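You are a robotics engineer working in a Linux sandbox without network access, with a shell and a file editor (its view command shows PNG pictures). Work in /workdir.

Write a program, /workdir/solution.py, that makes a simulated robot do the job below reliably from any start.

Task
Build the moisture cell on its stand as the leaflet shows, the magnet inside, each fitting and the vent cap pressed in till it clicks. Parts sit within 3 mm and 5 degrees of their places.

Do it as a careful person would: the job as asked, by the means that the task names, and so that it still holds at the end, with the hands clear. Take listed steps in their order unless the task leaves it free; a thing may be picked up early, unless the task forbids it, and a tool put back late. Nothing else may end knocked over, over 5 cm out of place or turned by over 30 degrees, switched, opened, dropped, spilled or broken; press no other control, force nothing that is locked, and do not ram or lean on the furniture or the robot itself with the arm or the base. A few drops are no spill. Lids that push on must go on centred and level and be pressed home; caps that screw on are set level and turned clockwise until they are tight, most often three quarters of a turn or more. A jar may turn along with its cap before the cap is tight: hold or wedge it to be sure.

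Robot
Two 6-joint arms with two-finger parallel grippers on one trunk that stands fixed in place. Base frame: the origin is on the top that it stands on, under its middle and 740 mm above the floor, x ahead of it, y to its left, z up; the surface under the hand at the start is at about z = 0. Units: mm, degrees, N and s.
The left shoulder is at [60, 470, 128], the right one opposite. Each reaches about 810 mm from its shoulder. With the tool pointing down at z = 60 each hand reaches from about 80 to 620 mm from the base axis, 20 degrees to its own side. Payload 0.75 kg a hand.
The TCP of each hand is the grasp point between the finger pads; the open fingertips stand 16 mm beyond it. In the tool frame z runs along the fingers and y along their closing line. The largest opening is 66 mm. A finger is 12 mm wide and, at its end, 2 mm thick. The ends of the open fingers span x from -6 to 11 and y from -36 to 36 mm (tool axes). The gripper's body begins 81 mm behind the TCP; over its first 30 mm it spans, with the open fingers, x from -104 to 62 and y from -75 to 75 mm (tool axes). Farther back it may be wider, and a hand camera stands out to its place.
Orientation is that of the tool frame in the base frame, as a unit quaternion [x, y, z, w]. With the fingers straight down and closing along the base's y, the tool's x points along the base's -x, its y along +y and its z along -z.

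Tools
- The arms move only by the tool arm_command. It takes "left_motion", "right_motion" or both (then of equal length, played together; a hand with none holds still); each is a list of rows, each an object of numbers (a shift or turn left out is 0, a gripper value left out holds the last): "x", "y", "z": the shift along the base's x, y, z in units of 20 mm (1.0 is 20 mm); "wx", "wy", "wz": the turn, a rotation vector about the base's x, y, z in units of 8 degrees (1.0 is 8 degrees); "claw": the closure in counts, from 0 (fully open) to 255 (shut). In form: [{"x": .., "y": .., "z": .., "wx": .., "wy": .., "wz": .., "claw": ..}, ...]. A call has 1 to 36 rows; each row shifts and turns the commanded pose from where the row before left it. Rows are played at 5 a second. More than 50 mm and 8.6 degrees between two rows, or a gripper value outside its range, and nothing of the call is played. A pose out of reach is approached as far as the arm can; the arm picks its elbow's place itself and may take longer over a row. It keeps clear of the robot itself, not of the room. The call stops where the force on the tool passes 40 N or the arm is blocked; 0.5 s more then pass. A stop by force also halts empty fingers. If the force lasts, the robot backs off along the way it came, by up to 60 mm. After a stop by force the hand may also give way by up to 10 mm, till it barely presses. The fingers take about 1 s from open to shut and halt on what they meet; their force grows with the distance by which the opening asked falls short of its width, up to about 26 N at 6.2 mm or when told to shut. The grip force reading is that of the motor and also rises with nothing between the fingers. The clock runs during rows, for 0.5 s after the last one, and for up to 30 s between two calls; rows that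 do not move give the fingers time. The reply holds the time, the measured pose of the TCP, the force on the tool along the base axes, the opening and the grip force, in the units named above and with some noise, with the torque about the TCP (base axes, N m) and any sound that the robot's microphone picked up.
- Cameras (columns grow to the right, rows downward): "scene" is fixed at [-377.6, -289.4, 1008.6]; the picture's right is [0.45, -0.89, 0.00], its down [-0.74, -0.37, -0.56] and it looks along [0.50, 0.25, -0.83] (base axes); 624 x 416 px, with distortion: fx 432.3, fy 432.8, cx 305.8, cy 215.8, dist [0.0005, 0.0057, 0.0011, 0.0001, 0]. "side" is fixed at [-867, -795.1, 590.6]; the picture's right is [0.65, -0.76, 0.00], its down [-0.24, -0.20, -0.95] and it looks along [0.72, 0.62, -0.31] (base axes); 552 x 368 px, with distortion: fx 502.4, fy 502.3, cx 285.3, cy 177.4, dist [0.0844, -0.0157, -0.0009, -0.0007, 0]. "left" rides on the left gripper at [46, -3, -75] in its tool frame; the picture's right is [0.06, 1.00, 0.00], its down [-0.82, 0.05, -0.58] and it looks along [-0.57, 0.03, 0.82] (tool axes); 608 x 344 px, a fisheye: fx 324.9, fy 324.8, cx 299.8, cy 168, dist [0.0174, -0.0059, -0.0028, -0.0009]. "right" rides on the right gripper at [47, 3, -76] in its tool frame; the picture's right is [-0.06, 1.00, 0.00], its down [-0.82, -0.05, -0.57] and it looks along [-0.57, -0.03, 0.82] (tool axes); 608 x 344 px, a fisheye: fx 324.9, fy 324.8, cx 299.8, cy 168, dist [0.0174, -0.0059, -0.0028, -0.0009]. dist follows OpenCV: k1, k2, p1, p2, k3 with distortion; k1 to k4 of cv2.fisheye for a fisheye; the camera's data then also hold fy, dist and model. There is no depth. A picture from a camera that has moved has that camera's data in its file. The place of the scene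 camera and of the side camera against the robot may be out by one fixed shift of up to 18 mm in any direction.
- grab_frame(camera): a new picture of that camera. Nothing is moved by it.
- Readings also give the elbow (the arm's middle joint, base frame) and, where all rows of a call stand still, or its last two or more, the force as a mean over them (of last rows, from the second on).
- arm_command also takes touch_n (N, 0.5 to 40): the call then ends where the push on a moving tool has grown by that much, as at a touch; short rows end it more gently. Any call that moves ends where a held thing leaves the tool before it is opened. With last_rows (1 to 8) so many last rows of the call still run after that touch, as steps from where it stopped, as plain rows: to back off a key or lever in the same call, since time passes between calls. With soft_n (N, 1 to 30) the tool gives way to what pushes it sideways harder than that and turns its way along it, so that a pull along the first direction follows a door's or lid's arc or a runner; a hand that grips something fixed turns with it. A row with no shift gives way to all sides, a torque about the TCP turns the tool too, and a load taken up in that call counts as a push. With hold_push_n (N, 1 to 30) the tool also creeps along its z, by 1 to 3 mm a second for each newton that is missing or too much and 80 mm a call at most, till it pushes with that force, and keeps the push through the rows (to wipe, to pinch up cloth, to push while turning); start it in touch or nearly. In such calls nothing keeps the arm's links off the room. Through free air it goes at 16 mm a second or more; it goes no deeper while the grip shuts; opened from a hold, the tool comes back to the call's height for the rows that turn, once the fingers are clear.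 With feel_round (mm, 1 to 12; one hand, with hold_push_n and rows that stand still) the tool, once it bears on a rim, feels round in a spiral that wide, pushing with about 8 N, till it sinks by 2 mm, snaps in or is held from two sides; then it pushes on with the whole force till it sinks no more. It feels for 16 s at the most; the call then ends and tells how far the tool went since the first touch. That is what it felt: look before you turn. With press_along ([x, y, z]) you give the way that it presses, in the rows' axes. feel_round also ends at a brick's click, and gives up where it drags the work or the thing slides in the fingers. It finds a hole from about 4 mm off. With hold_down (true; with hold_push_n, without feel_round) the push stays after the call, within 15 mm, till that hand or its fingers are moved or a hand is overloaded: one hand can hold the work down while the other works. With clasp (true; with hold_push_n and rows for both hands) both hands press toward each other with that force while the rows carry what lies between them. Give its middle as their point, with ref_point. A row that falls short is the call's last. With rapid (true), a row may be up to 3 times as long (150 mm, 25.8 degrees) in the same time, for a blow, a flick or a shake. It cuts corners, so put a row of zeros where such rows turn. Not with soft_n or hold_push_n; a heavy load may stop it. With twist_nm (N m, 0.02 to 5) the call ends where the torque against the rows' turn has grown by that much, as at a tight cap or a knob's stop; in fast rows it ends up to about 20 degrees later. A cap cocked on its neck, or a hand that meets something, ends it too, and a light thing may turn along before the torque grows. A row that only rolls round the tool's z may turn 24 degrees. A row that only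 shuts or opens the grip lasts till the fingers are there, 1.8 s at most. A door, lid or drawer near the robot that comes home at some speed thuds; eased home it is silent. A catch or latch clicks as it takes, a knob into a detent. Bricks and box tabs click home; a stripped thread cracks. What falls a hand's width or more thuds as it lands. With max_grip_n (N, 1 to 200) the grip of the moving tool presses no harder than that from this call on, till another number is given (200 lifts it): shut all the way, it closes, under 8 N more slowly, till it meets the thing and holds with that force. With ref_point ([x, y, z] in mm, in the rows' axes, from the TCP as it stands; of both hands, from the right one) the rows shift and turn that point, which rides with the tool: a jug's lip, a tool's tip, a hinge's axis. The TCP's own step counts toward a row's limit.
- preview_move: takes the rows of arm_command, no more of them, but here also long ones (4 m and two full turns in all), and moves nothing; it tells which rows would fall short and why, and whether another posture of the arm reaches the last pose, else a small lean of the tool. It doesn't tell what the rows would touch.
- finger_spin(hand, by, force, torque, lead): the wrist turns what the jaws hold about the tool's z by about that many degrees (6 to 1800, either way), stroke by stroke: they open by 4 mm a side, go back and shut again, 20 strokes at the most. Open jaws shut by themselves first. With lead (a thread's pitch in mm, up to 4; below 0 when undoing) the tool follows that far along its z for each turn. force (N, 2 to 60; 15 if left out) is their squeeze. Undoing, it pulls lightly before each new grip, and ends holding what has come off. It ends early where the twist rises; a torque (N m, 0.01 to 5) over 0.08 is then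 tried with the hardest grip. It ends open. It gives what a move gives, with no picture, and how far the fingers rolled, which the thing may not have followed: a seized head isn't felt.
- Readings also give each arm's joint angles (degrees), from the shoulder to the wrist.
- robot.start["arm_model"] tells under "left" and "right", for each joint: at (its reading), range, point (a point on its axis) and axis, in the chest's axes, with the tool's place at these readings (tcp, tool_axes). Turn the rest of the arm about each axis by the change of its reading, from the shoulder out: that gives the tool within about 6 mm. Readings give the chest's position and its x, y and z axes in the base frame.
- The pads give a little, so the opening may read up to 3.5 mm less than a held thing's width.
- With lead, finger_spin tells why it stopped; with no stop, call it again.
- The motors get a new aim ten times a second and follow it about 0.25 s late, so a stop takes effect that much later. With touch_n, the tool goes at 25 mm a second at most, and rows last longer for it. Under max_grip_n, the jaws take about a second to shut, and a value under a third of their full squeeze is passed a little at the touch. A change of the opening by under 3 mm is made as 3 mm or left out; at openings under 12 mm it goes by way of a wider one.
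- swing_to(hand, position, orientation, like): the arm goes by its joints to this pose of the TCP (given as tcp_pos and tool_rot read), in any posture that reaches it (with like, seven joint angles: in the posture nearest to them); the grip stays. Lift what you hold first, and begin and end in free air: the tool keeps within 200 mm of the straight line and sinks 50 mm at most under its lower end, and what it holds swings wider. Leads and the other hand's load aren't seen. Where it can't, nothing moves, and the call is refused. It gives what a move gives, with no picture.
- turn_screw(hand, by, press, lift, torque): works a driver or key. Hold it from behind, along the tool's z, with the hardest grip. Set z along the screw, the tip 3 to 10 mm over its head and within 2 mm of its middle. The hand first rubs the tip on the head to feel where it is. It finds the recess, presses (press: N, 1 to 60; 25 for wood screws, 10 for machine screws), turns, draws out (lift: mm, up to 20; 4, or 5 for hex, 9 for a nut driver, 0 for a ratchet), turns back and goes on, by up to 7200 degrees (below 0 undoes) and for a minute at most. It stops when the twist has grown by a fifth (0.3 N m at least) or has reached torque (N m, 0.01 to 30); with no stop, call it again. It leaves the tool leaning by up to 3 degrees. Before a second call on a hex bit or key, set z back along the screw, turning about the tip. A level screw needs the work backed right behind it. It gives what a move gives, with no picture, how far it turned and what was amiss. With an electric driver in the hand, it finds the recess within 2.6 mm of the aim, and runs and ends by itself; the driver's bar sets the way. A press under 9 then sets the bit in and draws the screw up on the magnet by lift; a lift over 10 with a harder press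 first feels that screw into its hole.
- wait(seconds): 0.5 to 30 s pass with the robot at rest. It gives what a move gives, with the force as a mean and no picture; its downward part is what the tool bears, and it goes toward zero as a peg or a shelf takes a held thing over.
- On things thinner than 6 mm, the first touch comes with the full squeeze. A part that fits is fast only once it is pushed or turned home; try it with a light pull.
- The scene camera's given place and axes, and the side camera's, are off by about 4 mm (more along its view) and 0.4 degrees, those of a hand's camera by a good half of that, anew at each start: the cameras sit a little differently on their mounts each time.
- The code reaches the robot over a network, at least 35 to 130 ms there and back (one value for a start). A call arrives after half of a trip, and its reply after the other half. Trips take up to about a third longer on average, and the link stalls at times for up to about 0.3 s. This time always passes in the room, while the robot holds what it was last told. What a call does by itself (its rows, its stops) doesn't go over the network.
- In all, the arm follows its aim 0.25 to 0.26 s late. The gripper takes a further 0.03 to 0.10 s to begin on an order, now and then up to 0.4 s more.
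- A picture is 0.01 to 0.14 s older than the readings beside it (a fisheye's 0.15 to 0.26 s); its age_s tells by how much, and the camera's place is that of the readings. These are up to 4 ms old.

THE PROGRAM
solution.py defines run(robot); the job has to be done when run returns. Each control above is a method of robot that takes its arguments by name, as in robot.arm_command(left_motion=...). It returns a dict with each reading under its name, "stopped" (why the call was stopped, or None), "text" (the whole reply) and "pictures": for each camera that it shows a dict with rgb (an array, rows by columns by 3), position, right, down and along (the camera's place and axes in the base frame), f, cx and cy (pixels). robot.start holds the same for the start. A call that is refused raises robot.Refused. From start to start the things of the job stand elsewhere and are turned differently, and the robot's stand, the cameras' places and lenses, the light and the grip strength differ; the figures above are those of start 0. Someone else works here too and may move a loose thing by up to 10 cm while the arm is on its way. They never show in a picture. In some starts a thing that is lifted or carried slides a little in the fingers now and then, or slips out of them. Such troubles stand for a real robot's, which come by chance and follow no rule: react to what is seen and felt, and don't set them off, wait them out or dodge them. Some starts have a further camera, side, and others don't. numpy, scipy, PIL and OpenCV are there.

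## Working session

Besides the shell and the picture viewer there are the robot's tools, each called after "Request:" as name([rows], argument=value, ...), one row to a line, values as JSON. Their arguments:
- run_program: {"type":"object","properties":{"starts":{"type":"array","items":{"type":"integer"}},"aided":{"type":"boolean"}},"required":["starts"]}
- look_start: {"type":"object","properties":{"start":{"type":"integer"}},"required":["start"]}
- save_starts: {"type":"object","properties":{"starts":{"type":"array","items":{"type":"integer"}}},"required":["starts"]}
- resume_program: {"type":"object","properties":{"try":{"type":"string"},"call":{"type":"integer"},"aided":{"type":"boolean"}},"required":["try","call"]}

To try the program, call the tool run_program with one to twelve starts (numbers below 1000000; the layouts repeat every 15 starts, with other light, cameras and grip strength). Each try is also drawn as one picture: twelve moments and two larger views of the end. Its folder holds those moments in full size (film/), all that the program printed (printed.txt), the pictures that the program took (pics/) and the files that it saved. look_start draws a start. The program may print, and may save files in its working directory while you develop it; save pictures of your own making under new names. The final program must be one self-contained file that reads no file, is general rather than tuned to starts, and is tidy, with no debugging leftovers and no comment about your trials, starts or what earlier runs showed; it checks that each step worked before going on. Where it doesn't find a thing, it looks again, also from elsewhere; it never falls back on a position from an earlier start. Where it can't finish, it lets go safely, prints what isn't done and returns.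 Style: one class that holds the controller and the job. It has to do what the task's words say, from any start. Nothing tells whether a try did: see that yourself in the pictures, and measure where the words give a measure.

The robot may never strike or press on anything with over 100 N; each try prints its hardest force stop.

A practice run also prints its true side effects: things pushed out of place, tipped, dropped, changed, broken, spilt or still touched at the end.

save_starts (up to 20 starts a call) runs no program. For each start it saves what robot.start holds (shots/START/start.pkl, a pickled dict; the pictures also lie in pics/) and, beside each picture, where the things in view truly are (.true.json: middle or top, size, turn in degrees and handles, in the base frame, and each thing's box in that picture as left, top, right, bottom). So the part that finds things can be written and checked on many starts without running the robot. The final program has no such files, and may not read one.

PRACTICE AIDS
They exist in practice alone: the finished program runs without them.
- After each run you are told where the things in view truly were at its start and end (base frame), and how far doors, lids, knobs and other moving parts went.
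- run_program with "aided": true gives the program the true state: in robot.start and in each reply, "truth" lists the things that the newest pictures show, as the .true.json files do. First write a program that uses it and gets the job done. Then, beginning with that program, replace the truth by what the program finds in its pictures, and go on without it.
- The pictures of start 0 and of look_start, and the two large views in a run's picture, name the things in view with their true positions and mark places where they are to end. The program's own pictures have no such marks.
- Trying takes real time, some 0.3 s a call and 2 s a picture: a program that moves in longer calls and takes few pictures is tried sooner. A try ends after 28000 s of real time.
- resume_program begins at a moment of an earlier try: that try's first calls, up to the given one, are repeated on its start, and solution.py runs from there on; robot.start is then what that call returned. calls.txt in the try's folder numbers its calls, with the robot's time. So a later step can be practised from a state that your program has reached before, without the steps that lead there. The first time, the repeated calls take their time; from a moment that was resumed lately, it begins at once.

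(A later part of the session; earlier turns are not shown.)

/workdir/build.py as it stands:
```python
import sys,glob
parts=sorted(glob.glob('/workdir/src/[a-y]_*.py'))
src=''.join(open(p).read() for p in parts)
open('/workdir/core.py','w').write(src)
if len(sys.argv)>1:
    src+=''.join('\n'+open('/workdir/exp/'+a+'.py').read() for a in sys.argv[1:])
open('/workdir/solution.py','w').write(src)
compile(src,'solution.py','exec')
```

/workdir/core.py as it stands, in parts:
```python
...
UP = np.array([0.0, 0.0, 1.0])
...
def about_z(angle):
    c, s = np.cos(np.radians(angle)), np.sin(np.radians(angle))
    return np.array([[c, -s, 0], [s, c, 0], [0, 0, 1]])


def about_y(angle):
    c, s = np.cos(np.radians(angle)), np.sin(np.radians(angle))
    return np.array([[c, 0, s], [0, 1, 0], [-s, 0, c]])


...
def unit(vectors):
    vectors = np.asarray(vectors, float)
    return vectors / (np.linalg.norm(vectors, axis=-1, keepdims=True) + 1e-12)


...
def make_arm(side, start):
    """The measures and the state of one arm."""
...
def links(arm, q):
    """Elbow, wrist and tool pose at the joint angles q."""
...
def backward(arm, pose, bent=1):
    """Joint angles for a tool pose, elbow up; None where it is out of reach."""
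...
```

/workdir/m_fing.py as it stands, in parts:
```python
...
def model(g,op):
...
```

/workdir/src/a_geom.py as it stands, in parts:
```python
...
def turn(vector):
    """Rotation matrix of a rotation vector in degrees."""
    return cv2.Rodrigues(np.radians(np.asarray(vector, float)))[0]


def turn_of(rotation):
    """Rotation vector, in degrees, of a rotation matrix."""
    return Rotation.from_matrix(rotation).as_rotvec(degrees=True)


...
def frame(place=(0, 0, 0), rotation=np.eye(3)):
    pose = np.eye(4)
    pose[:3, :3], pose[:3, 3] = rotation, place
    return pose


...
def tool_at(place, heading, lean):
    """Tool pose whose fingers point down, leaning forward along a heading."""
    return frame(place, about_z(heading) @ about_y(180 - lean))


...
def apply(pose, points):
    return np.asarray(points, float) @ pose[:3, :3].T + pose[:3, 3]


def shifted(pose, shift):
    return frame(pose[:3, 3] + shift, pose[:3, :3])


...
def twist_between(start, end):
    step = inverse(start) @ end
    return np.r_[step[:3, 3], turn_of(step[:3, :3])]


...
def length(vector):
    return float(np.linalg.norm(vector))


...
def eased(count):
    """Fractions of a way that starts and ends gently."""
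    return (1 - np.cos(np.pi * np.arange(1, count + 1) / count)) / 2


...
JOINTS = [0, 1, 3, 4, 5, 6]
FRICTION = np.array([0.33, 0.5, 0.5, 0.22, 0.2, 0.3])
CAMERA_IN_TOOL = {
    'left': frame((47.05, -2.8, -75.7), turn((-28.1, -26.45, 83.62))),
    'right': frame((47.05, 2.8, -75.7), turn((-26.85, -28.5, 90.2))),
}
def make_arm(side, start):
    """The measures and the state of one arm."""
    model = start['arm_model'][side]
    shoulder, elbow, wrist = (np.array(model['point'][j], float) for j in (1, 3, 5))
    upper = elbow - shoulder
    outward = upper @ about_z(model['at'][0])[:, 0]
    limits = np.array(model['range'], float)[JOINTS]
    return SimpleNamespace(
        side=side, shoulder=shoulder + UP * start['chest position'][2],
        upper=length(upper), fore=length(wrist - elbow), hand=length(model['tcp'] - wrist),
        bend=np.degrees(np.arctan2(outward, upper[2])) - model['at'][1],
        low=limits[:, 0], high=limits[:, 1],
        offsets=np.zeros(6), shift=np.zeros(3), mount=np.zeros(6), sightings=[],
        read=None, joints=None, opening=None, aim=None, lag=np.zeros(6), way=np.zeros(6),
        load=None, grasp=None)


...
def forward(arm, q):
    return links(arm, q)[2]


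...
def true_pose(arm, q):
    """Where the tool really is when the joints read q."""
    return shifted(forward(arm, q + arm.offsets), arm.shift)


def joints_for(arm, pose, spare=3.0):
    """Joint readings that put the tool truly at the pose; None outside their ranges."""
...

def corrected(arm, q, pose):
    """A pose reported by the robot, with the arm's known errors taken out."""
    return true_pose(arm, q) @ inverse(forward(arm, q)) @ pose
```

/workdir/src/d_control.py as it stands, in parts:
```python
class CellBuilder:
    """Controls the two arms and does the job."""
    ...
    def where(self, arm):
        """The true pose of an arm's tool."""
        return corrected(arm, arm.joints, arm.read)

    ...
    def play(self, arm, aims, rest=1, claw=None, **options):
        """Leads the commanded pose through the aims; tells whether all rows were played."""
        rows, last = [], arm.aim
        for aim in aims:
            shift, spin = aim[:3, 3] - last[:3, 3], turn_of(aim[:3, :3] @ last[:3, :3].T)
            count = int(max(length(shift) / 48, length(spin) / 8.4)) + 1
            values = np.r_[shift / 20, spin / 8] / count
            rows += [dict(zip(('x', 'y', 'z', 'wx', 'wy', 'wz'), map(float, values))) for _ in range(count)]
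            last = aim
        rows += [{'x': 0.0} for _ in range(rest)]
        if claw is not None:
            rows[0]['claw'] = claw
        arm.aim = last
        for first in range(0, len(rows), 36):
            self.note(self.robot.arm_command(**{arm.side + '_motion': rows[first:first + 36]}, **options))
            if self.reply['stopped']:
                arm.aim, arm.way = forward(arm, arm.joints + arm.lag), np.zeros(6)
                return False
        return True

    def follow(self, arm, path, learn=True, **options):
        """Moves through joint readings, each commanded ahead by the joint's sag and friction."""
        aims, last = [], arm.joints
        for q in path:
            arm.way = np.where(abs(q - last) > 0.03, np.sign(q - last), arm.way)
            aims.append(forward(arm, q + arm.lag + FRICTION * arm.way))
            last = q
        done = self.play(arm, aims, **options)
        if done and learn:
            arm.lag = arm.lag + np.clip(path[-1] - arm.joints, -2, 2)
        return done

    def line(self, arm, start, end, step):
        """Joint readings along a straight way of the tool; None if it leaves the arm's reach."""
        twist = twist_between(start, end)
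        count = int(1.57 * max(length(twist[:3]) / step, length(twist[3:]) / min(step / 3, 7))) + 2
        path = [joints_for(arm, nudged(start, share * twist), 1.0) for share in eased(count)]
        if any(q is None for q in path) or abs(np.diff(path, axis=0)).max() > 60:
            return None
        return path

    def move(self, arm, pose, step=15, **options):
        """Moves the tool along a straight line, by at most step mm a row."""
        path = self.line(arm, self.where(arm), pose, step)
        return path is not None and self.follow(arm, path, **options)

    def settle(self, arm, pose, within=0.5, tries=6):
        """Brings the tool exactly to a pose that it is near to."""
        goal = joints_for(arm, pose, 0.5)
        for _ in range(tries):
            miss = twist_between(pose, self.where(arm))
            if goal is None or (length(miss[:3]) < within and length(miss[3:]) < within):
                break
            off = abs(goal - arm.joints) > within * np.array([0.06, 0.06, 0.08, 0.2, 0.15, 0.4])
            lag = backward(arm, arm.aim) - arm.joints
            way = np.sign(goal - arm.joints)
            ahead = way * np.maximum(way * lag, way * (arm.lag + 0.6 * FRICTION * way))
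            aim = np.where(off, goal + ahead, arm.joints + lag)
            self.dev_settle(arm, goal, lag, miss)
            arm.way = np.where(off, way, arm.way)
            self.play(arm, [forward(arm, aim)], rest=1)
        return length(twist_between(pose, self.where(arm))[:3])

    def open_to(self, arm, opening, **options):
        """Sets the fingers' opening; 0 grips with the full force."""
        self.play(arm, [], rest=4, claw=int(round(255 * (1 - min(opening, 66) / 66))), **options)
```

```bash
cd /workdir; cat > exp/e2.py <<'E'
import pickle,time
np.set_printoptions(precision=2,suppress=True,linewidth=170)
LOG=[]
def run(robot):
    b=CellBuilder(robot);rng=np.random.default_rng(1)
    a=b.arms['right']
    print(robot.preview_move(right_motion=[{'x':0.}]))
    def log(tag): LOG.append((tag,a.aim,a.read,a.joints,b.reply['right_joint angles'],b.reply['right_ft_force'],b.reply['right_wrist_torque'],b.reply['time_s']))
    for T in (tool_at((166,84,260),80,40),tool_at((200,-250,260),40,30)):
        q=joints_for(a,T,10)
        q0=a.joints;n=int(abs(q-q0).max()/5)+4
        b.play(a,[forward(a,q0+(q-q0)*s) for s in eased(n)]);log('far')
        for k in range(3): b.play(a,[],rest=3);log('rest')
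        qa=q.copy()
        for j in (0,1,2,4):
            for d in (.3,.3,.3,.3,.3,-.3,-.3,-.3,-.3,-.3,-.3):
                qa[j]+=d;b.play(a,[forward(a,qa)],rest=1);log(f'j{j}')
        for k in range(25):
            qa=q+rng.normal(size=6)*.6;b.play(a,[forward(a,qa)],rest=1);log('rnd')
    pickle.dump(LOG,open('mot.pkl','wb'))
E
python3 build.py e2; python3 -c "
import pickle
d=pickle.load(open('shots/3/start.pkl','rb'));m=d['arm_model']['left'];print(m['point'],m['axis'],m['tcp'],m['tool_axes'])"
```

```text
[[60.0, 470.0, -48.0], [60.0, 470.0, 0.0], [60.0, 470.0, 0.0], [18.5, 469.8, 303.1], [208.7, 470.8, 364.8], [303.8, 471.4, 395.6], [301.9, 471.2, 290.9]] [[0.0, 0.0, -1.0], [-0.0056, 1.0, 0.0], [0.0, 0.0, 0.0], [-0.0056, 1.0, 0.0], [-0.9512, -0.0053, -0.3086], [-0.0051, 1.0, -0.0016], [0.0182, 0.0017, 0.9998]] [300.3, 471.0, 195.9] [[-0.9998, -0.0004, 0.0175], [-0.0005, 1.0, -0.0017], [-0.0175, -0.0017, -0.9998]]
```

Request:
run_program(starts=[1])

```text
start 1: the program ran to its end; ended at 158 s after 147 calls; force stops 0; side effects: none; picture: runs/008_start1/film.png
truly, at the start (base frame, mm): titration vessel middle [162.0, 133.0, 43.0], turned -59.0 degrees; cell lid middle [39.0, 287.0, 14.0], turned 179.0 degrees; stirring magnet middle [-3.0, -192.0, 4.0], turned 91.0 degrees; septum stopper middle [169.0, -194.0, 96.0], turned 82.0 degrees; dosing tip middle [153.0, -306.0, 78.0], turned 82.0 degrees; drain tip middle [163.0, -231.0, 72.0], turned 82.0 degrees; platinum electrode middle [174.0, -157.0, 85.0], turned 82.0 degrees; drying tube middle [158.0, -269.0, 128.0], turned 82.0 degrees; vent cap middle [246.0, -259.0, 12.0], turned 63.0 degrees; fitting holder middle [163.0, -231.0, 46.0], turned -98.0 degrees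; leaflet middle [451.0, 220.0, 133.0], turned -70.0 degrees; small parts holder middle [60.0, -225.0, 11.0], turned -90.0 degrees; bottle cap middle [725.0, 507.0, 227.0], turned -93.0 degrees
truly, at the end (base frame, mm): titration vessel middle [162.0, 133.0, 43.0], turned -59.0 degrees; cell lid middle [39.0, 287.0, 14.0], turned 179.0 degrees; stirring magnet middle [-3.0, -192.0, 4.0], turned 91.0 degrees; septum stopper middle [169.0, -194.0, 96.0], turned 82.0 degrees; dosing tip middle [153.0, -306.0, 78.0], turned 82.0 degrees; drain tip middle [163.0, -231.0, 72.0], turned 82.0 degrees; platinum electrode middle [174.0, -157.0, 85.0], turned 82.0 degrees; drying tube middle [158.0, -269.0, 128.0], turned 82.0 degrees; vent cap middle [246.0, -259.0, 12.0], turned 63.0 degrees; fitting holder middle [163.0, -231.0, 46.0], turned -98.0 degrees; small parts holder middle [60.0, -225.0, 11.0], turned -90.0 degrees; leaflet middle [451.0, 220.0, 133.0], turned -70.0 degrees; bottle cap middle [725.0, 507.0, 227.0], turned -93.0 degrees
{'stopped': None, 'text': 'every row is in reach', 'every row is in reach': '', 'pictures': {}}
```

```bash
cd /workdir; cat > m_mot.py <<'E'
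from core import *
import pickle
np.set_printoptions(precision=2,suppress=True,linewidth=200,floatmode='fixed',sign=' ')
d=pickle.load(open('shots/1/start.pkl','rb'));a=make_arm('right',d)
L=pickle.load(open('runs/008_start1/mot.pkl','rb'))
def jac(q):
    e,w,T=links(a,q);p=T[:3,3]
    ax=[UP,about_z(q[0])[:,1],about_z(q[0])[:,1],unit(w-e),(about_z(q[0])@about_y(q[1]+q[2])@about_z(q[3]))[:,1],T[:3,2]]
    pv=[a.shoulder,a.shoulder,e,w,w,w]
    return np.array([np.r_[np.cross(x,p-c)/1000,x] for x,c in zip(ax,pv)])
if __name__=='__main__':
  q0=backward(a,L[0][1]);pq=L[0][3];pa=q0
  for tag,aim,read,q,qr,F,M,t in L[:62]:
    qa=backward(a,aim)
    print(tag,'daim',qa-pa,'dq',q-pq,'tau',jac(q)@np.r_[F,M]);pq=q;pa=qa
E
python3 m_mot.py
```

```text
far daim [ 0.00  0.00  0.00  0.00  0.00  0.00] dq [ 0.00  0.00  0.00  0.00  0.00  0.00] tau [ 0.23  0.13  1.64  0.04  1.26  0.00]
rest daim [ 0.00  0.00  0.00  0.00  0.00  0.00] dq [-0.00 -0.07  0.12  0.03 -0.21 -0.02] tau [-0.25  0.23  1.68 -0.05  1.26  0.06]
rest daim [ 0.00  0.00  0.00  0.00  0.00  0.00] dq [ 0.02  0.04 -0.07 -0.01  0.04  0.02] tau [ 0.17  0.01  1.48  0.03  1.18  0.03]
rest daim [ 0.00  0.00  0.00  0.00  0.00  0.00] dq [-0.00  0.09 -0.25 -0.00  0.16  0.00] tau [-0.07 -0.08  0.53 -0.04  0.48  0.02]
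j0 daim [ 0.30 -0.00  0.00 -0.00  0.00  0.00] dq [ 0.04  0.08  0.08  0.28 -0.23 -0.58] tau [ 0.10  0.63  1.92  0.02  1.21  0.05]
j0 daim [ 0.30  0.00  0.00  0.00  0.00 -0.00] dq [ 0.27  0.04 -0.06 -0.00 -0.03  0.00] tau [-0.24  0.13  0.75 -0.02  0.58  0.02]
j0 daim [ 0.30  0.00  0.00 -0.00  0.00  0.00] dq [ 0.30  0.07 -0.10 -0.07 -0.01 -0.10] tau [-0.11  0.31  1.12 -0.03  0.81 -0.00]
j0 daim [ 0.30  0.00  0.00 -0.00  0.00 -0.00] dq [ 0.35 -0.06  0.10 -0.19 -0.11 -0.02] tau [-0.41  0.15  1.21 -0.13  0.90 -0.02]
j0 daim [ 0.30  0.00  0.00 -0.00  0.00  0.00] dq [ 0.18  0.07 -0.10  0.09 -0.32  0.15] tau [-0.12  0.21  0.36 -0.04  0.15  0.01]
j0 daim [-0.30  0.00  0.00  0.00  0.00 -0.00] dq [-0.01 -0.05  0.12  0.31 -0.03 -0.38] tau [ 0.53  0.48  0.48  0.13  0.22 -0.01]
j0 daim [-0.30  0.00  0.00  0.00  0.00  0.00] dq [-0.00 -0.02  0.06 -0.02  0.11  0.00] tau [-0.00  0.62  0.97 -0.02  0.47 -0.02]
j0 daim [-0.30  0.00  0.00  0.00  0.00 -0.00] dq [-0.33 -0.00 -0.02 -0.05  0.10  0.20] tau [ 0.45 -0.21  0.50  0.18  0.40  0.08]
j0 daim [-0.30  0.00  0.00 -0.00 -0.00  0.00] dq [-0.13  0.08 -0.03 -0.10 -0.24 -0.01] tau [-0.06 -0.98 -1.21  0.01 -0.51 -0.00]
j0 daim [-0.30  0.00 -0.00  0.00  0.00 -0.00] dq [-0.48 -0.05  0.12  0.15  0.19 -0.27] tau [ 0.44  0.02  0.95  0.11  0.67  0.00]
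j0 daim [-0.30 -0.00  0.00 -0.00  0.00  0.00] dq [-0.16 -0.01  0.02 -0.13 -0.02  0.06] tau [ 0.44 -0.07  0.47  0.13  0.42 -0.01]
j1 daim [ 0.00  0.30  0.00 -0.00  0.00 -0.00] dq [-0.04  0.14 -0.11 -0.02  0.15  0.04] tau [-0.23  0.34  1.23 -0.08  0.77 -0.03]
j1 daim [ 0.00  0.30 -0.00  0.00 -0.00 -0.00] dq [ 0.01  0.12  0.13 -0.07 -0.53  0.03] tau [ 0.06 -0.66 -0.27  0.05  0.10  0.00]
j1 daim [ 0.00  0.30  0.00 -0.00  0.00  0.00] dq [-0.07  0.49 -0.06  0.28  0.18 -0.19] tau [ 0.42  0.12  1.02  0.01  0.70 -0.08]
j1 daim [ 0.00  0.30  0.00 -0.00  0.00  0.00] dq [ 0.02  0.33 -0.00 -0.31  0.01  0.28] tau [ 0.17  0.44  1.28  0.05  0.74 -0.01]
j1 daim [ 0.00  0.30  0.00  0.00 -0.00 -0.00] dq [-0.01  0.27 -0.05 -0.04 -0.04  0.07] tau [ 0.35 -0.22  0.30  0.10  0.36 -0.05]
j1 daim [ 0.00 -0.30  0.00 -0.00  0.00  0.00] dq [ 0.03 -0.00 -0.02 -0.10  0.35  0.14] tau [-0.25  0.39  1.76 -0.07  1.15 -0.01]
j1 daim [ 0.00 -0.30  0.00  0.00 -0.00 -0.00] dq [-0.07 -0.07  0.01  0.44 -0.32 -0.31] tau [-0.04  0.06 -0.32 -0.03 -0.20  0.01]
j1 daim [ 0.00 -0.30  0.00  0.00 -0.00 -0.00] dq [-0.04  0.05 -0.07  0.10  0.44 -0.16] tau [ 0.34  0.99  1.54  0.10  0.75  0.04]
j1 daim [ 0.00 -0.30  0.00 -0.00  0.00  0.00] dq [ 0.08 -0.06 -0.01 -0.42 -0.21  0.48] tau [ 0.03  0.63  0.00  0.01 -0.15 -0.02]
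j1 daim [ 0.00 -0.30  0.00  0.00  0.00  0.00] dq [-0.04  0.02 -0.09  0.15  0.18 -0.18] tau [ 0.17  0.94 -0.03  0.06 -0.33  0.04]
j1 daim [ 0.00 -0.30 -0.00  0.00  0.00 -0.00] dq [ 0.02 -0.00 -0.44 -0.05  0.60  0.05] tau [ 0.27  1.73  0.81  0.08 -0.03  0.03]
j2 daim [ 0.00  0.00  0.30 -0.00  0.00  0.00] dq [-0.06 -0.29  0.28  0.18 -0.50 -0.28] tau [ 0.55 -0.11 -1.92  0.13 -1.34  0.02]
j2 daim [ 0.00 -0.00  0.30  0.00 -0.00 -0.00] dq [ 0.00 -0.23  0.76 -0.00 -0.70  0.08] tau [-0.15 -0.27 -2.00 -0.04 -1.34 -0.01]
j2 daim [ 0.00  0.00  0.30 -0.00  0.00  0.00] dq [ 0.06  0.02  0.01 -0.13  0.69  0.08] tau [ 0.09  0.74 -0.22  0.08 -0.46  0.07]
j2 daim [ 0.00 -0.00  0.30  0.00 -0.00 -0.00] dq [-0.05 -0.04  0.36  0.02 -0.17 -0.06] tau [ 0.44 -0.06 -1.71  0.15 -1.21  0.02]
j2 daim [ 0.00  0.00  0.30 -0.00  0.00  0.00] dq [ 0.04 -0.06  0.29 -0.29  0.00  0.48] tau [-0.01 -0.03 -1.36  0.01 -0.96  0.04]
j2 daim [ 0.00 -0.00 -0.30  0.00 -0.00 -0.00] dq [-0.01 -0.03  0.03  0.12 -0.07 -0.05] tau [-0.05  0.36 -0.10 -0.01 -0.25  0.02]
j2 daim [ 0.00  0.00 -0.30 -0.00  0.00  0.00] dq [ 0.01  0.03 -0.10 -0.08  0.07  0.21] tau [ 0.36  0.78  0.19  0.08 -0.07 -0.01]
j2 daim [ 0.00 -0.00 -0.30  0.00 -0.00 -0.00] dq [-0.12 -0.05 -0.15  0.26  0.13 -0.37] tau [ 0.69  1.56  1.46  0.16  0.50  0.00]
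j2 daim [ 0.00  0.00 -0.30 -0.00  0.00  0.00] dq [ 0.06  0.04 -0.29 -0.20 -0.13  0.15] tau [ 0.60  1.68  1.25  0.21  0.38  0.02]
j2 daim [ 0.00 -0.00 -0.30  0.00 -0.00 -0.00] dq [-0.04 -0.06 -0.21  0.02 -0.15 -0.12] tau [-0.11  0.65 -0.01 -0.01 -0.16  0.01]
j2 daim [ 0.00 -0.00 -0.30 -0.00  0.00  0.00] dq [ 0.03 -0.03 -0.17 -0.11  0.12  0.08] tau [-0.29  1.76  1.55 -0.04  0.50  0.04]
j4 daim [ 0.00  0.00  0.00  0.00  0.30 -0.00] dq [ 0.00  0.00 -0.08 -0.00  0.08  0.00] tau [ 0.53  0.70  0.33  0.15  0.03 -0.01]
j4 daim [ 0.00 -0.00 -0.00 -0.00  0.30 -0.00] dq [ 0.04 -0.01 -0.17 -0.11  0.50  0.16] tau [ 0.04  0.55  0.89 -0.07  0.45 -0.07]
j4 daim [ 0.00  0.00  0.00  0.00  0.30  0.00] dq [-0.04 -0.02 -0.04  0.13 -0.01 -0.08] tau [-0.06  0.93  0.88 -0.06  0.31 -0.00]
j4 daim [ 0.00 -0.00 -0.00 -0.00  0.30 -0.00] dq [-0.02 -0.05  0.06  0.21  0.00 -0.09] tau [ 0.06  0.16 -0.64  0.00 -0.59 -0.02]
j4 daim [ 0.00  0.00  0.00 -0.00  0.30  0.00] dq [ 0.03  0.07 -0.18 -0.31  0.34  0.04] tau [ 0.02  0.72 -0.29  0.08 -0.45  0.06]
j4 daim [ 0.00  0.00  0.00  0.00 -0.30  0.00] dq [-0.05  0.01 -0.06  0.20  0.22 -0.11] tau [ 0.10  1.45  1.35 -0.05  0.45 -0.05]
j4 daim [ 0.00  0.00  0.00  0.00 -0.30  0.00] dq [ 0.01 -0.05  0.08 -0.04 -0.30 -0.06] tau [ 0.01  0.84  0.51 -0.03  0.15 -0.02]
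j4 daim [ 0.00 -0.00 -0.00 -0.00 -0.30 -0.00] dq [ 0.00 -0.04  0.03 -0.01 -0.17  0.10] tau [-0.16  0.97  0.35 -0.03 -0.02  0.01]
j4 daim [ 0.00  0.00  0.00  0.00 -0.30  0.00] dq [-0.02 -0.08  0.10  0.00 -0.44 -0.10] tau [ 0.32  0.68 -0.65  0.11 -0.67  0.01]
j4 daim [ 0.00 -0.00 -0.00 -0.00 -0.30  0.00] dq [ 0.07  0.04 -0.18 -0.18  0.03  0.22] tau [ 0.13  0.14  0.04  0.05  0.04  0.02]
j4 daim [ 0.00  0.00  0.00 -0.00 -0.30 -0.00] dq [-0.05 -0.03  0.08  0.09 -0.35 -0.08] tau [-0.05  0.64  0.52 -0.03  0.22 -0.02]
rnd daim [ 0.51  0.79  0.50 -0.78  0.84  0.27] dq [-0.02  0.02  0.22 -0.07  0.41 -0.01] tau [-0.49  0.14  0.37 -0.10  0.19  0.04]
rnd daim [-0.53 -0.14  0.02  0.96 -0.53  0.06] dq [ 0.04  0.03 -0.07  0.18 -0.10 -0.02] tau [ 0.41 -0.51 -0.25  0.07  0.05 -0.03]
rnd daim [-0.12 -0.45 -0.51  0.18  0.01 -0.50] dq [ 0.00 -0.04 -0.04  0.15 -0.34 -0.04] tau [-0.37  0.45  0.58 -0.12  0.35 -0.01]
rnd daim [-0.03 -0.06  0.29 -0.52  0.75  0.78] dq [-0.03  0.05 -0.12 -0.27  0.83  0.31] tau [ 0.16  0.46  0.58 -0.00  0.23 -0.02]
rnd daim [-1.16 -0.98 -0.11 -0.09 -0.65 -0.47] dq [-1.18 -0.13 -0.15 -0.16 -0.34 -0.15] tau [ 0.43  1.34  1.07  0.12  0.33  0.03]
rnd daim [ 2.90  0.47 -0.12  1.48  0.26  0.27] dq [ 2.53  0.11 -0.26  1.58  0.31  0.02] tau [ 0.02  1.41  1.24 -0.08  0.40 -0.07]
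rnd daim [-1.58 -0.32  0.33 -1.16 -1.12 -0.81] dq [-1.12 -0.12  0.17 -1.14 -0.71 -0.30] tau [ 0.19  0.85  0.70  0.16  0.29  0.08]
rnd daim [ 0.27  0.42 -0.16 -0.01  0.76  0.11] dq [ 0.03  0.01 -0.13 -0.42  0.41  0.08] tau [-0.07  0.83  0.82 -0.01  0.29 -0.01]
rnd daim [ 0.40  1.10  0.25 -0.55  0.42  0.00] dq [ 0.03  0.38  0.22 -0.10  0.45 -0.06] tau [-0.27  0.78  1.85 -0.07  1.06  0.03]
rnd daim [ 0.17 -1.18  0.36  0.48 -1.19  0.11] dq [ 0.11  0.02 -0.02  0.37 -1.09 -0.08] tau [ 0.16 -0.45 -2.34  0.05 -1.56  0.02]
rnd daim [-0.50  0.81 -1.14 -0.65  0.87 -0.09] dq [ 0.00 -0.06 -0.10 -0.64  0.38  0.04] tau [ 0.21  0.79  1.46  0.10  0.78  0.01]
rnd daim [ 0.11  0.29 -0.40  0.82  0.62  0.10] dq [ 0.01  0.03 -0.36  0.76  0.31  0.02] tau [-0.05 -0.30 -0.34 -0.04 -0.07  0.02]
rnd daim [-0.63 -0.00  1.14  0.38 -0.94 -0.71] dq [-0.35 -0.01  0.60  0.19 -0.75 -0.60] tau [ 0.21 -0.43 -1.01  0.07 -0.54  0.04]
rnd daim [ 0.42 -0.72  0.31 -0.42 -0.77  0.17] dq [-0.01 -0.05  0.49 -0.02 -0.88 -0.01] tau [ 0.08  0.10 -1.72  0.08 -1.24  0.02]
```

```bash
cd /workdir; cat > m_mot2.py <<'E'
from m_mot import *
for i in list(range(0,16))+list(range(73,100)):
    tag,aim,read,q,qr,F,M,t=L[i]
    print(tag,'aim',aim[:3,3],'read-aim',read[:3,3]-aim[:3,3],turn_of(read[:3,:3]@aim[:3,:3].T),'F',np.array(F),qr[2:])
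E
python3 m_mot2.py
```

```text
far aim [ 166.00   84.00  260.00] read-aim [-0.20 -3.30 -7.70] [-1.19  0.67 -0.33] F [-1.60 -6.00 -1.40] [0.0, 73.7, 1.1, 52.5, -1.0]
rest aim [ 166.00   84.00  260.00] read-aim [-0.20 -3.20 -7.50] [-1.04  0.66 -0.33] F [-0.80 -6.00 -1.50] [0.0, 73.6, 1.1, 52.5, -1.0]
rest aim [ 166.00   84.00  260.00] read-aim [-0.30 -3.00 -7.40] [-1.04  0.66 -0.33] F [-1.50 -5.70 -1.10] [0.0, 73.6, 1.1, 52.5, -1.0]
rest aim [ 166.00   84.00  260.00] read-aim [-0.20 -2.60 -6.80] [-1.04  0.66 -0.33] F [-0.40 -2.30 -0.20] [0.0, 73.5, 1.1, 52.4, -1.0]
j0 aim [ 163.10   84.55  260.00] read-aim [ 1.70 -2.35 -7.60] [-0.97  0.56 -0.14] F [-1.40 -5.80 -2.50] [0.0, 73.5, 1.4, 52.4, -1.7]
j0 aim [ 160.19   85.08  260.00] read-aim [ 2.11 -2.08 -7.50] [-0.93  0.54 -0.18] F [ 0.00 -2.60 -0.60] [0.0, 73.5, 1.4, 52.3, -1.7]
j0 aim [ 157.29   85.60  260.00] read-aim [ 2.41 -1.70 -7.40] [-0.91  0.40 -0.11] F [-0.40 -3.50 -1.10] [0.0, 73.4, 1.2, 52.2, -1.7]
j0 aim [ 154.37   86.10  260.00] read-aim [ 2.43 -1.80 -7.30] [-0.88  0.18 -0.05] F [ 0.00 -4.50 -1.10] [0.0, 73.4, 1.0, 52.2, -1.7]
j0 aim [ 151.46   86.58  260.00] read-aim [ 3.64 -0.68 -6.60] [-0.51  0.30 -0.30] F [ 0.00 -0.90 -0.70] [0.0, 73.4, 1.2, 51.7, -1.6]
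j0 aim [ 154.37   86.10  260.00] read-aim [-0.07 -0.40 -6.90] [-0.53  0.38  0.29] F [-1.00 -0.30 -0.90] [0.0, 73.4, 1.5, 51.8, -1.9]
j0 aim [ 157.29   85.60  260.00] read-aim [-2.99 -0.40 -7.40] [-0.68  0.39  0.59] F [-0.30 -2.10 -1.70] [0.0, 73.4, 1.5, 52.0, -1.9]
j0 aim [ 160.19   85.08  260.00] read-aim [-2.59 -0.68 -7.50] [-0.75  0.49  0.40] F [-1.40 -2.60 -0.40] [0.0, 73.4, 1.6, 52.1, -1.9]
j0 aim [ 163.10   84.55  260.00] read-aim [-3.80  0.45 -7.50] [-0.58  0.35  0.57] F [ 0.50  2.00  2.40] [0.0, 73.6, 1.4, 51.7, -1.9]
j0 aim [ 166.00   84.00  260.00] read-aim [-2.70 -0.70 -8.30] [-0.83  0.38  0.62] F [-1.50 -3.70 -1.00] [0.0, 73.6, 1.6, 52.0, -2.1]
j0 aim [ 168.90   83.44  260.00] read-aim [-3.70 -0.54 -8.30] [-0.84  0.29  0.71] F [-1.10 -1.90 -0.20] [0.0, 73.6, 1.4, 52.0, -2.1]
j1 aim [ 169.03   84.11  257.04] read-aim [-3.33 -1.11 -6.24] [-0.72  0.27  0.63] F [-0.30 -4.10 -1.60] [0.0, 73.6, 1.5, 52.0, -2.1]
far aim [ 200.00 -250.00  260.00] read-aim [-0.60  2.90 -0.10] [-0.16  0.18  0.54] F [ 1.00  2.90  2.20] [0.0, 120.7, -14.2, 69.0, 29.4]
rest aim [ 200.00 -250.00  260.00] read-aim [-0.60  2.80 -0.30] [-0.19  0.29  0.55] F [ 0.90  2.00  2.00] [0.0, 120.7, -14.2, 69.0, 29.4]
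rest aim [ 200.00 -250.00  260.00] read-aim [-0.60  2.70 -0.40] [-0.19  0.29  0.55] F [ 1.30  2.20  2.40] [0.0, 120.7, -14.2, 69.0, 29.4]
rest aim [ 200.00 -250.00  260.00] read-aim [-0.60  2.50 -0.60] [-0.19  0.29  0.55] F [ 0.80  2.50  1.70] [0.0, 120.7, -14.2, 69.0, 29.4]
j0 aim [ 198.85 -249.27  260.00] read-aim [ 0.15  0.47  0.00] [-0.19  0.05  0.10] F [ 2.50  2.00  1.60] [0.0, 120.8, -14.3, 69.2, 29.5]
j0 aim [ 197.69 -248.55  260.00] read-aim [ 0.81 -0.25 -0.20] [-0.17  0.06 -0.30] F [ 2.00  1.80  1.90] [0.0, 120.9, -14.4, 69.2, 29.8]
j0 aim [ 196.53 -247.83  260.00] read-aim [ 0.07  0.23 -0.30] [-0.24  0.00 -0.25] F [ 1.30  2.50  2.20] [0.0, 121.0, -14.7, 69.2, 30.1]
j0 aim [ 195.36 -247.12  260.00] read-aim [ 0.44 -0.38 -0.90] [-0.27 -0.16 -0.21] F [ 2.30  2.50  3.00] [0.0, 121.1, -14.7, 69.2, 30.1]
j0 aim [ 194.19 -246.41  260.00] read-aim [ 0.31 -0.49 -1.10] [ 0.02  0.30 -0.37] F [-0.20  2.40  2.40] [0.0, 121.1, -14.3, 69.0, 30.1]
j0 aim [ 195.36 -247.12  260.00] read-aim [-1.16  0.22 -1.40] [-0.00  0.29  0.03] F [ 0.90  3.10  2.10] [0.0, 121.2, -14.3, 69.0, 29.9]
j0 aim [ 196.53 -247.83  260.00] read-aim [-1.93  0.33 -1.10] [-0.02  0.26  0.47] F [-1.00  2.00  0.90] [0.0, 121.3, -14.2, 69.0, 29.6]
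j0 aim [ 197.69 -248.55  260.00] read-aim [-2.29  0.45 -1.40] [-0.12  0.22  0.75] F [ 0.10  3.20  1.90] [0.0, 121.3, -14.2, 69.0, 29.5]
j0 aim [ 198.85 -249.27  260.00] read-aim [-1.75  0.07 -1.20] [-0.16  0.03  0.48] F [ 0.50  2.70  0.90] [0.0, 121.3, -14.4, 69.0, 29.7]
j0 aim [ 200.00 -250.00  260.00] read-aim [-1.80 -0.10 -1.30] [-0.19  0.05  0.40] F [-0.80  2.10  1.10] [0.0, 121.3, -14.4, 69.0, 29.7]
j0 aim [ 201.15 -250.74  260.00] read-aim [-2.05 -0.06 -1.20] [-0.17  0.06  0.60] F [ 0.10  1.30  1.50] [0.0, 121.4, -14.4, 69.0, 29.7]
j1 aim [ 201.41 -250.10  258.65] read-aim [-1.81 -1.00 -1.15] [-0.24  0.12  0.25] F [-0.30 -2.30 -1.00] [0.0, 121.3, -14.5, 69.2, 29.9]
j1 aim [ 201.67 -249.47  257.31] read-aim [-1.97 -0.93 -0.11] [ 0.08 -0.13  0.28] F [-0.20  0.40  0.60] [0.0, 121.3, -14.5, 69.1, 29.9]
j1 aim [ 201.93 -248.85  255.95] read-aim [-2.13 -1.35  0.45] [ 0.17 -0.04  0.23] F [ 0.50  0.30  1.20] [0.0, 121.4, -14.5, 69.1, 29.8]
j1 aim [ 202.18 -248.24  254.60] read-aim [-1.78 -0.66  0.60] [ 0.45 -0.16  0.23] F [-0.60  0.30  1.30] [0.0, 121.4, -14.4, 68.8, 29.8]
j1 aim [ 202.44 -247.63  253.24] read-aim [-1.94 -0.67 -0.24] [ 0.21  0.01  0.40] F [-1.80 -0.60 -0.50] [0.0, 121.4, -14.2, 68.9, 29.6]
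j1 aim [ 202.18 -248.24  254.60] read-aim [-0.88 -0.66 -1.80] [-0.16  0.13  0.23] F [ 0.80  0.00  0.40] [0.0, 121.4, -14.3, 69.0, 29.5]
j1 aim [ 201.93 -248.85  255.95] read-aim [-0.73 -0.55 -3.35] [-0.57  0.31  0.21] F [ 0.00  0.50 -2.20] [0.0, 121.4, -14.3, 69.1, 29.5]
j1 aim [ 201.67 -249.47  257.31] read-aim [-0.17 -0.43 -3.71] [-0.78  0.21  0.19] F [ 0.80  1.60  0.10] [0.0, 121.4, -14.4, 69.1, 29.5]
j1 aim [ 201.41 -250.10  258.65] read-aim [-1.01 -0.80 -3.35] [-0.70  0.34  0.26] F [ 1.40  0.90  1.20] [0.0, 121.3, -14.3, 69.3, 29.5]
j1 aim [ 201.15 -250.74  260.00] read-aim [-1.75 -0.16 -3.90] [-0.68  0.68  0.25] F [ 0.90  2.40  0.20] [0.0, 121.4, -14.0, 69.2, 29.5]
j1 aim [ 200.88 -251.38  261.34] read-aim [-1.68  0.08 -1.64] [ 0.01  0.25  0.22] F [ 0.30  2.60  2.20] [0.0, 121.4, -14.1, 68.8, 29.6]
j2 aim [ 200.60 -252.07  259.31] read-aim [-1.30  0.27 -0.11] [ 0.20  0.19  0.47] F [-0.30  2.40  1.80] [0.0, 121.4, -14.0, 68.9, 29.3]
```

```bash
cd /workdir; cat > m_mot3.py <<'E'
from m_mot import *
L=pickle.load(open('runs/007_start1/mot.pkl','rb'))
def grav(q):
    e,w,T=links(a,q);J=jac(q)
    ax=J[:,3:];pv=[a.shoulder,a.shoulder,e,w,w,w]
    G=np.zeros(6)
    for c,m,top in((e,.6,2),(w,.6,3),(w+T[:3,2]*70,.75,6)):
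        for j in range(top): G[j]+=np.cross(c-pv[j],-UP*m*9.81)@ax[j]/1000
    return G
A=[];Y=[];GG=[]
for aim,read,q,way,goal in L:
    lag=backward(a,aim)-q;J=jac(q).T*np.r_[[17.45]*3,1,1,1][:,None];G=grav(q);GG.append(G)
    A.append(np.c_[np.linalg.inv(J),np.diag(G),np.diag(way),np.diag(way*abs(G))]);Y.append(lag)
A=np.array(A);Y=np.array(Y)
x=np.linalg.solve(A.reshape(-1,24).T@A.reshape(-1,24)+1e-3*np.eye(24),A.reshape(-1,24).T@Y.ravel())
print(x.reshape(4,6));r=Y-A@x;print(r[::2].std(0),r[1::2].std(0));print(np.min(GG,0),np.max(GG,0))
q=backward(a,frame(d['right_tcp_pos'],Rotation.from_quat(d['right_tool_rot']).as_matrix()));print(grav(q),d['right_tcp_pos'],d['right_tool_rot'])
E
python3 m_mot3.py
```

```text
[[ 0.22  1.50 -2.07 -0.31 -0.11 -0.22]
 [ 0.00 -0.16 -0.12  2.10  0.77 -0.00]
 [ 0.33  0.15  2.14  0.16  0.04  0.10]
 [ 0.00  0.08 -0.42  0.25  0.95 -0.00]]
[ 0.30  0.31  0.52  0.28  0.41  0.30] [ 0.32  0.25  0.33  0.23  0.38  0.35]
[ 0.00  0.78  3.61 -0.25 -0.01 -0.00] [ 0.00  8.07  4.26  0.34  0.29  0.00]
[ 0.00  2.53  3.75  0.00 -0.01 -0.00] [264.2, -395.8, 324.4] [0.0, 1.0, -0.003, -0.006]
```

```bash
cd /workdir; python3 - <<'E'
import re
p='src/a_geom.py';s=open(p).read()
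s=s.replace("FRICTION = np.array([0.33, 0.5, 0.5, 0.22, 0.2, 0.3])\n","")
s=s.replace("    limits = np.array(model['range'], float)[JOINTS]\n","    limits = np.array(model['range'], float)[JOINTS]\n    handed = np.sign(model['axis'][0][2])\n")
s=s.replace("about_z(model['at'][0])[:, 0]","about_z(handed * model['at'][0])[:, 0]")
s=s.replace("low=limits[:, 0], high=limits[:, 1],","low=limits[:, 0], high=limits[:, 1], signs=np.array([handed, 1, 1, handed, 1, handed]),")
s=s.replace('''def corrected(''','''def lead(arm, q):
    """How far each joint's command has to lie beyond q, for its sag and its friction."""
    elbow, wrist, _ = links(arm, q)
    load = (0.006 * elbow + 0.013 * wrist - 0.019 * arm.shoulder) @ about_z(q[0])[:, 0]
    sag = np.array([0, -0.16 * (load - 2.5), 0, 0, 0, 0])
    return arm.lag + sag + arm.way * np.array([0.3, 0.2 + 0.08 * abs(load), 0.4, 0.12, 0.1, 0.1])


def corrected(''')
open(p,'w').write(s)
p='src/d_control.py';s=open(p).read()
s=s.replace("[JOINTS]\n","[JOINTS] * arm.signs\n")
s=s.replace("""                arm.aim, arm.way = forward(arm, arm.joints + arm.lag), np.zeros(6)
""","""                arm.aim = forward(arm, arm.joints + lead(arm, arm.joints))
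""")
a=s.index("    def follow(");b=s.index("    def line(")
s=s[:a]+'''    def follow(self, arm, path, learn=True, **options):
        """Moves through joint readings, each commanded ahead by the joint's sag and friction."""
        aims, last = [], arm.joints
        for q in path:
            going = abs(q - last) > 0.1
            arm.way, last = np.where(going, np.sign(q - last), arm.way), np.where(going, q, last)
            aims.append(forward(arm, q + lead(arm, q)))
        done = self.play(arm, aims, **options)
        if done and learn:
            arm.lag = arm.lag + 0.7 * np.clip(path[-1] - arm.joints, -2, 2)
        return done

'''+s[b:]
a=s.index("    def settle(");b=s.index("    def open_to(")
s=s[:a]+'''    def settle(self, arm, pose, within=1.5):
        """Brings the tool to within some millimetres of a pose that it is near to."""
        goal = joints_for(arm, pose, 0.5)
        for _ in range(5):
            miss = twist_between(pose, self.where(arm))
            if goal is None or (length(miss[:3]) < within and length(miss[3:]) < 1.0):
                break
            self.follow(arm, [goal])

    def steer(self, arm, spot, target, within=0.5):
        """Brings a spot that rides with the tool over a target by the wrist, which sticks least."""
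        for _ in range(5):
            miss = (target - apply(self.where(arm), spot))[:2]
            if length(miss) < within:
                break
            here = apply(true_pose(arm, arm.joints), spot)
            slopes = np.array([(apply(true_pose(arm, arm.joints + 0.1 * e), spot) - here)[:2] / 0.1
                               for e in np.eye(6)]).T
            ease = np.array([0.01, 0, 0.01, 1, 1, 0])
            step = ease * (slopes.T @ np.linalg.solve((slopes * ease) @ slopes.T + 0.1 * np.eye(2), miss))
            step[5] = -step[3] * np.cos(np.radians(arm.joints[4]))
            self.play(arm, [forward(arm, backward(arm, arm.aim) + np.clip(step, -1.5, 1.5))])
        return length((target - apply(self.where(arm), spot))[:2])

'''+s[b:]
open(p,'w').write(s)
E
cat > exp/e1.py <<'E'
import pickle,time
np.set_printoptions(precision=1,suppress=True,linewidth=170,floatmode='fixed',sign=' ')
F=open('dev.txt','w')
def run(robot):
    b=CellBuilder(robot);rng=np.random.default_rng(1)
    for side in('right','left'):
      a=b.arms[side];sg=1 if side=='right' else -1
      for k in range(8):
        while True:
            T=tool_at((rng.uniform(130,220),sg*rng.uniform(-330,80),rng.uniform(300,310)),sg*rng.uniform(50,110),rng.uniform(25,45))
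            q=joints_for(a,T,10)
            if q is not None: break
        q0=a.joints;n=int(abs(q-q0).max()/5)+4
        b.follow(a,[q0+(q-q0)*s for s in eased(n)])
        o=[]
        def e(): o.append(str(b.where(a)[:3,3]-T[:3,3]));
        def n(): return b.reply['time_s']
        e();t=n();b.settle(a,T);e();o.append('%.0f|'%(n()-t))
        T=shifted(T,UP*-40);b.move(a,T,8);e()
        T=shifted(T,UP*-12);b.move(a,T,4);e()
        t=n();b.steer(a,np.zeros(3),T[:3,3]);e();o.append('%.0f|'%(n()-t))
        T=shifted(T,UP*-5);b.play(a,[shifted(a.aim,UP*-2.5*k) for k in(1,2)]);e()
        T=shifted(T,UP*-5);b.play(a,[shifted(a.aim,UP*-2.5*k) for k in(1,2)]);e()
        print(*o,twist_between(T,b.where(a))[3:],file=F,flush=True)
      q=joints_for(a,tool_at((250,-sg*450,330),0,0));q0=a.joints;b.follow(a,[q0+(q-q0)*s for s in eased(30)])
E
python3 build.py e1
```

```text
(no output)
```

Request:
run_program(starts=[2])

```text
start 2: the program crashed; ended at 0 s after 0 calls; force stops 0; side effects: none; picture: runs/009_start2/film.png
truly, at the start (base frame, mm): titration vessel middle [127.0, 130.0, 43.0], turned -23.0 degrees; cell lid middle [121.0, 284.0, 14.0], turned -100.0 degrees; stirring magnet middle [18.0, -260.0, 16.0], turned -174.0 degrees; septum stopper middle [167.0, -282.0, 96.0], turned 121.0 degrees; dosing tip middle [225.0, -379.0, 78.0], turned 121.0 degrees; drain tip middle [186.0, -314.0, 72.0], turned 121.0 degrees; platinum electrode middle [147.0, -249.0, 85.0], turned 121.0 degrees; drying tube middle [205.0, -346.0, 128.0], turned 121.0 degrees; vent cap middle [92.0, -145.0, 12.0], turned -86.0 degrees; fitting holder middle [186.0, -314.0, 46.0], turned -59.0 degrees; leaflet middle [405.0, 223.0, 133.0],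 turned -83.0 degrees; small parts holder middle [33.0, -260.0, 11.0], turned -59.0 degrees; bottle cap middle [725.0, 507.0, 227.0], turned -93.0 degrees
truly, at the end (base frame, mm): titration vessel middle [127.0, 130.0, 43.0], turned -23.0 degrees; cell lid middle [121.0, 284.0, 14.0], turned -100.0 degrees; stirring magnet middle [18.0, -260.0, 16.0], turned -174.0 degrees; septum stopper middle [167.0, -282.0, 96.0], turned 121.0 degrees; dosing tip middle [225.0, -379.0, 78.0], turned 121.0 degrees; drain tip middle [186.0, -314.0, 72.0], turned 121.0 degrees; platinum electrode middle [147.0, -249.0, 85.0], turned 121.0 degrees; drying tube middle [205.0, -346.0, 128.0], turned 121.0 degrees; vent cap middle [92.0, -145.0, 12.0], turned -86.0 degrees; fitting holder middle [186.0, -314.0, 46.0], turned -59.0 degrees; leaflet middle [405.0, 223.0, 133.0], turned -83.0 degrees; small parts holder middle [33.0, -260.0, 11.0], turned -59.0 degrees; bottle cap middle [725.0, 507.0, 227.0], turned -93.0 degrees
Traceback (most recent call last):
  File "solution.py", line 632, in run
    b=CellBuilder(robot);rng=np.random.default_rng(1)
  File "solution.py", line 514, in __init__
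    self.arms = {side: make_arm(side, robot.start) for side in ('left', 'right')}
                       ~~~~~~~~^^^^^^^^^^^^^^^^^^^
  File "solution.py", line 115, in make_arm
    outward = upper @ about_z(handed * model['at'][0])[:, 0]
                              ^^^^^^
UnboundLocalError: cannot access local variable 'handed' where it is not associated with a value
```

```bash
cd /workdir; cat runs/009_start2/dev.txt
```

```text
(no output)
```

```bash
cd /workdir; python3 - <<'E'
p='src/a_geom.py';s=open(p).read()
s=s.replace("    handed = np.sign(model['axis'][0][2])\n","")
s=s.replace("    upper = elbow - shoulder\n","    upper, handed = elbow - shoulder, np.sign(model['axis'][0][2])\n")
open(p,'w').write(s)
E
cat > fake.py <<'E'
"kinematic stand-in for smoke tests: python3 fake.py START"
import pickle,sys,runpy,os,copy
import numpy as np
from core import *
class Fake:
    class Refused(Exception): pass
    def __init__(s,n):
        s.start=pickle.load(open(f'/workdir/shots/{n}/start.pkl','rb'));s.r=copy.copy(s.start);s.n=0
        s.a={h:make_arm(h,s.start) for h in('left','right')}
        s.T={h:frame(s.start[h+'_tcp_pos'],Rotation.from_quat(s.start[h+'_tool_rot']).as_matrix()) for h in s.a}
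    def arm_command(s,**k):
        s.n+=1
        for h in s.a:
            for r in k.get(h+'_motion',[]):
                g=lambda *n:np.array([r.get(x,0) for x in n])
                s.T[h]=frame(s.T[h][:3,3]+20*g('x','y','z'),turn(8*g('wx','wy','wz'))@s.T[h][:3,:3])
                if 'claw' in r: s.r[h+'_opening']=66*(1-r['claw']/255)
                s.r['time_s']+=.2
            q=backward(s.a[h],s.T[h])*s.a[h].signs
            s.r[h+'_tcp_pos']=s.T[h][:3,3];s.r[h+'_tool_rot']=Rotation.from_matrix(s.T[h][:3,:3]).as_quat();s.r[h+'_joint angles']=np.insert(q,2,0)
        s.r['text']='';return dict(s.r)
    def grab_frame(s,camera):
        p=dict(s.start['pictures'][camera])
        if camera in s.a:
            C=s.T[camera]@CAMERA_IN_TOOL[camera];p.update(position=C[:3,3],right=C[:3,0],down=C[:3,1],along=C[:3,2])
        return {'pictures':{camera:p}}
if __name__=='__main__':
    os.chdir('/tmp');f=Fake(int(sys.argv[1]));runpy.run_path('/workdir/solution.py')['run'](f);print('calls',f.n)
E
python3 build.py e1; python3 fake.py 2; python3 -m pyflakes --version; python3 -m pylint --version; python3 -m pycodestyle --version
```

```text
calls 173
python3.13: No module named pyflakes
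python3.13: No module named pylint
python3.13: No module named pycodestyle
```

Request:
run_program(starts=[2])

```text
start 2: the program ran to its end; ended at 246 s after 146 calls; force stops 0; side effects: none; picture: runs/010_start2/film.png
truly, at the start (base frame, mm): titration vessel middle [127.0, 130.0, 43.0], turned -23.0 degrees; cell lid middle [121.0, 284.0, 14.0], turned -100.0 degrees; stirring magnet middle [18.0, -260.0, 16.0], turned -174.0 degrees; septum stopper middle [167.0, -282.0, 96.0], turned 121.0 degrees; dosing tip middle [225.0, -379.0, 78.0], turned 121.0 degrees; drain tip middle [186.0, -314.0, 72.0], turned 121.0 degrees; platinum electrode middle [147.0, -249.0, 85.0], turned 121.0 degrees; drying tube middle [205.0, -346.0, 128.0], turned 121.0 degrees; vent cap middle [92.0, -145.0, 12.0], turned -86.0 degrees; fitting holder middle [186.0, -314.0, 46.0], turned -59.0 degrees; leaflet middle [405.0, 223.0, 133.0], turned -83.0 degrees; small parts holder middle [33.0, -260.0, 11.0], turned -59.0 degrees; bottle cap middle [725.0, 507.0, 227.0], turned -93.0 degrees
truly, at the end (base frame, mm): titration vessel middle [127.0, 130.0, 43.0], turned -23.0 degrees; cell lid middle [121.0, 284.0, 14.0], turned -100.0 degrees; stirring magnet middle [18.0, -260.0, 16.0], turned -174.0 degrees; septum stopper middle [167.0, -282.0, 96.0], turned 121.0 degrees; dosing tip middle [225.0, -379.0, 78.0], turned 121.0 degrees; drain tip middle [186.0, -314.0, 72.0], turned 121.0 degrees; platinum electrode middle [147.0, -249.0, 85.0], turned 121.0 degrees; drying tube middle [205.0, -346.0, 128.0], turned 121.0 degrees; vent cap middle [92.0, -145.0, 12.0], turned -86.0 degrees; fitting holder middle [186.0, -314.0,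 46.0], turned -59.0 degrees; leaflet middle [405.0, 223.0, 133.0], turned -83.0 degrees; small parts holder middle [33.0, -260.0, 11.0], turned -59.0 degrees
```

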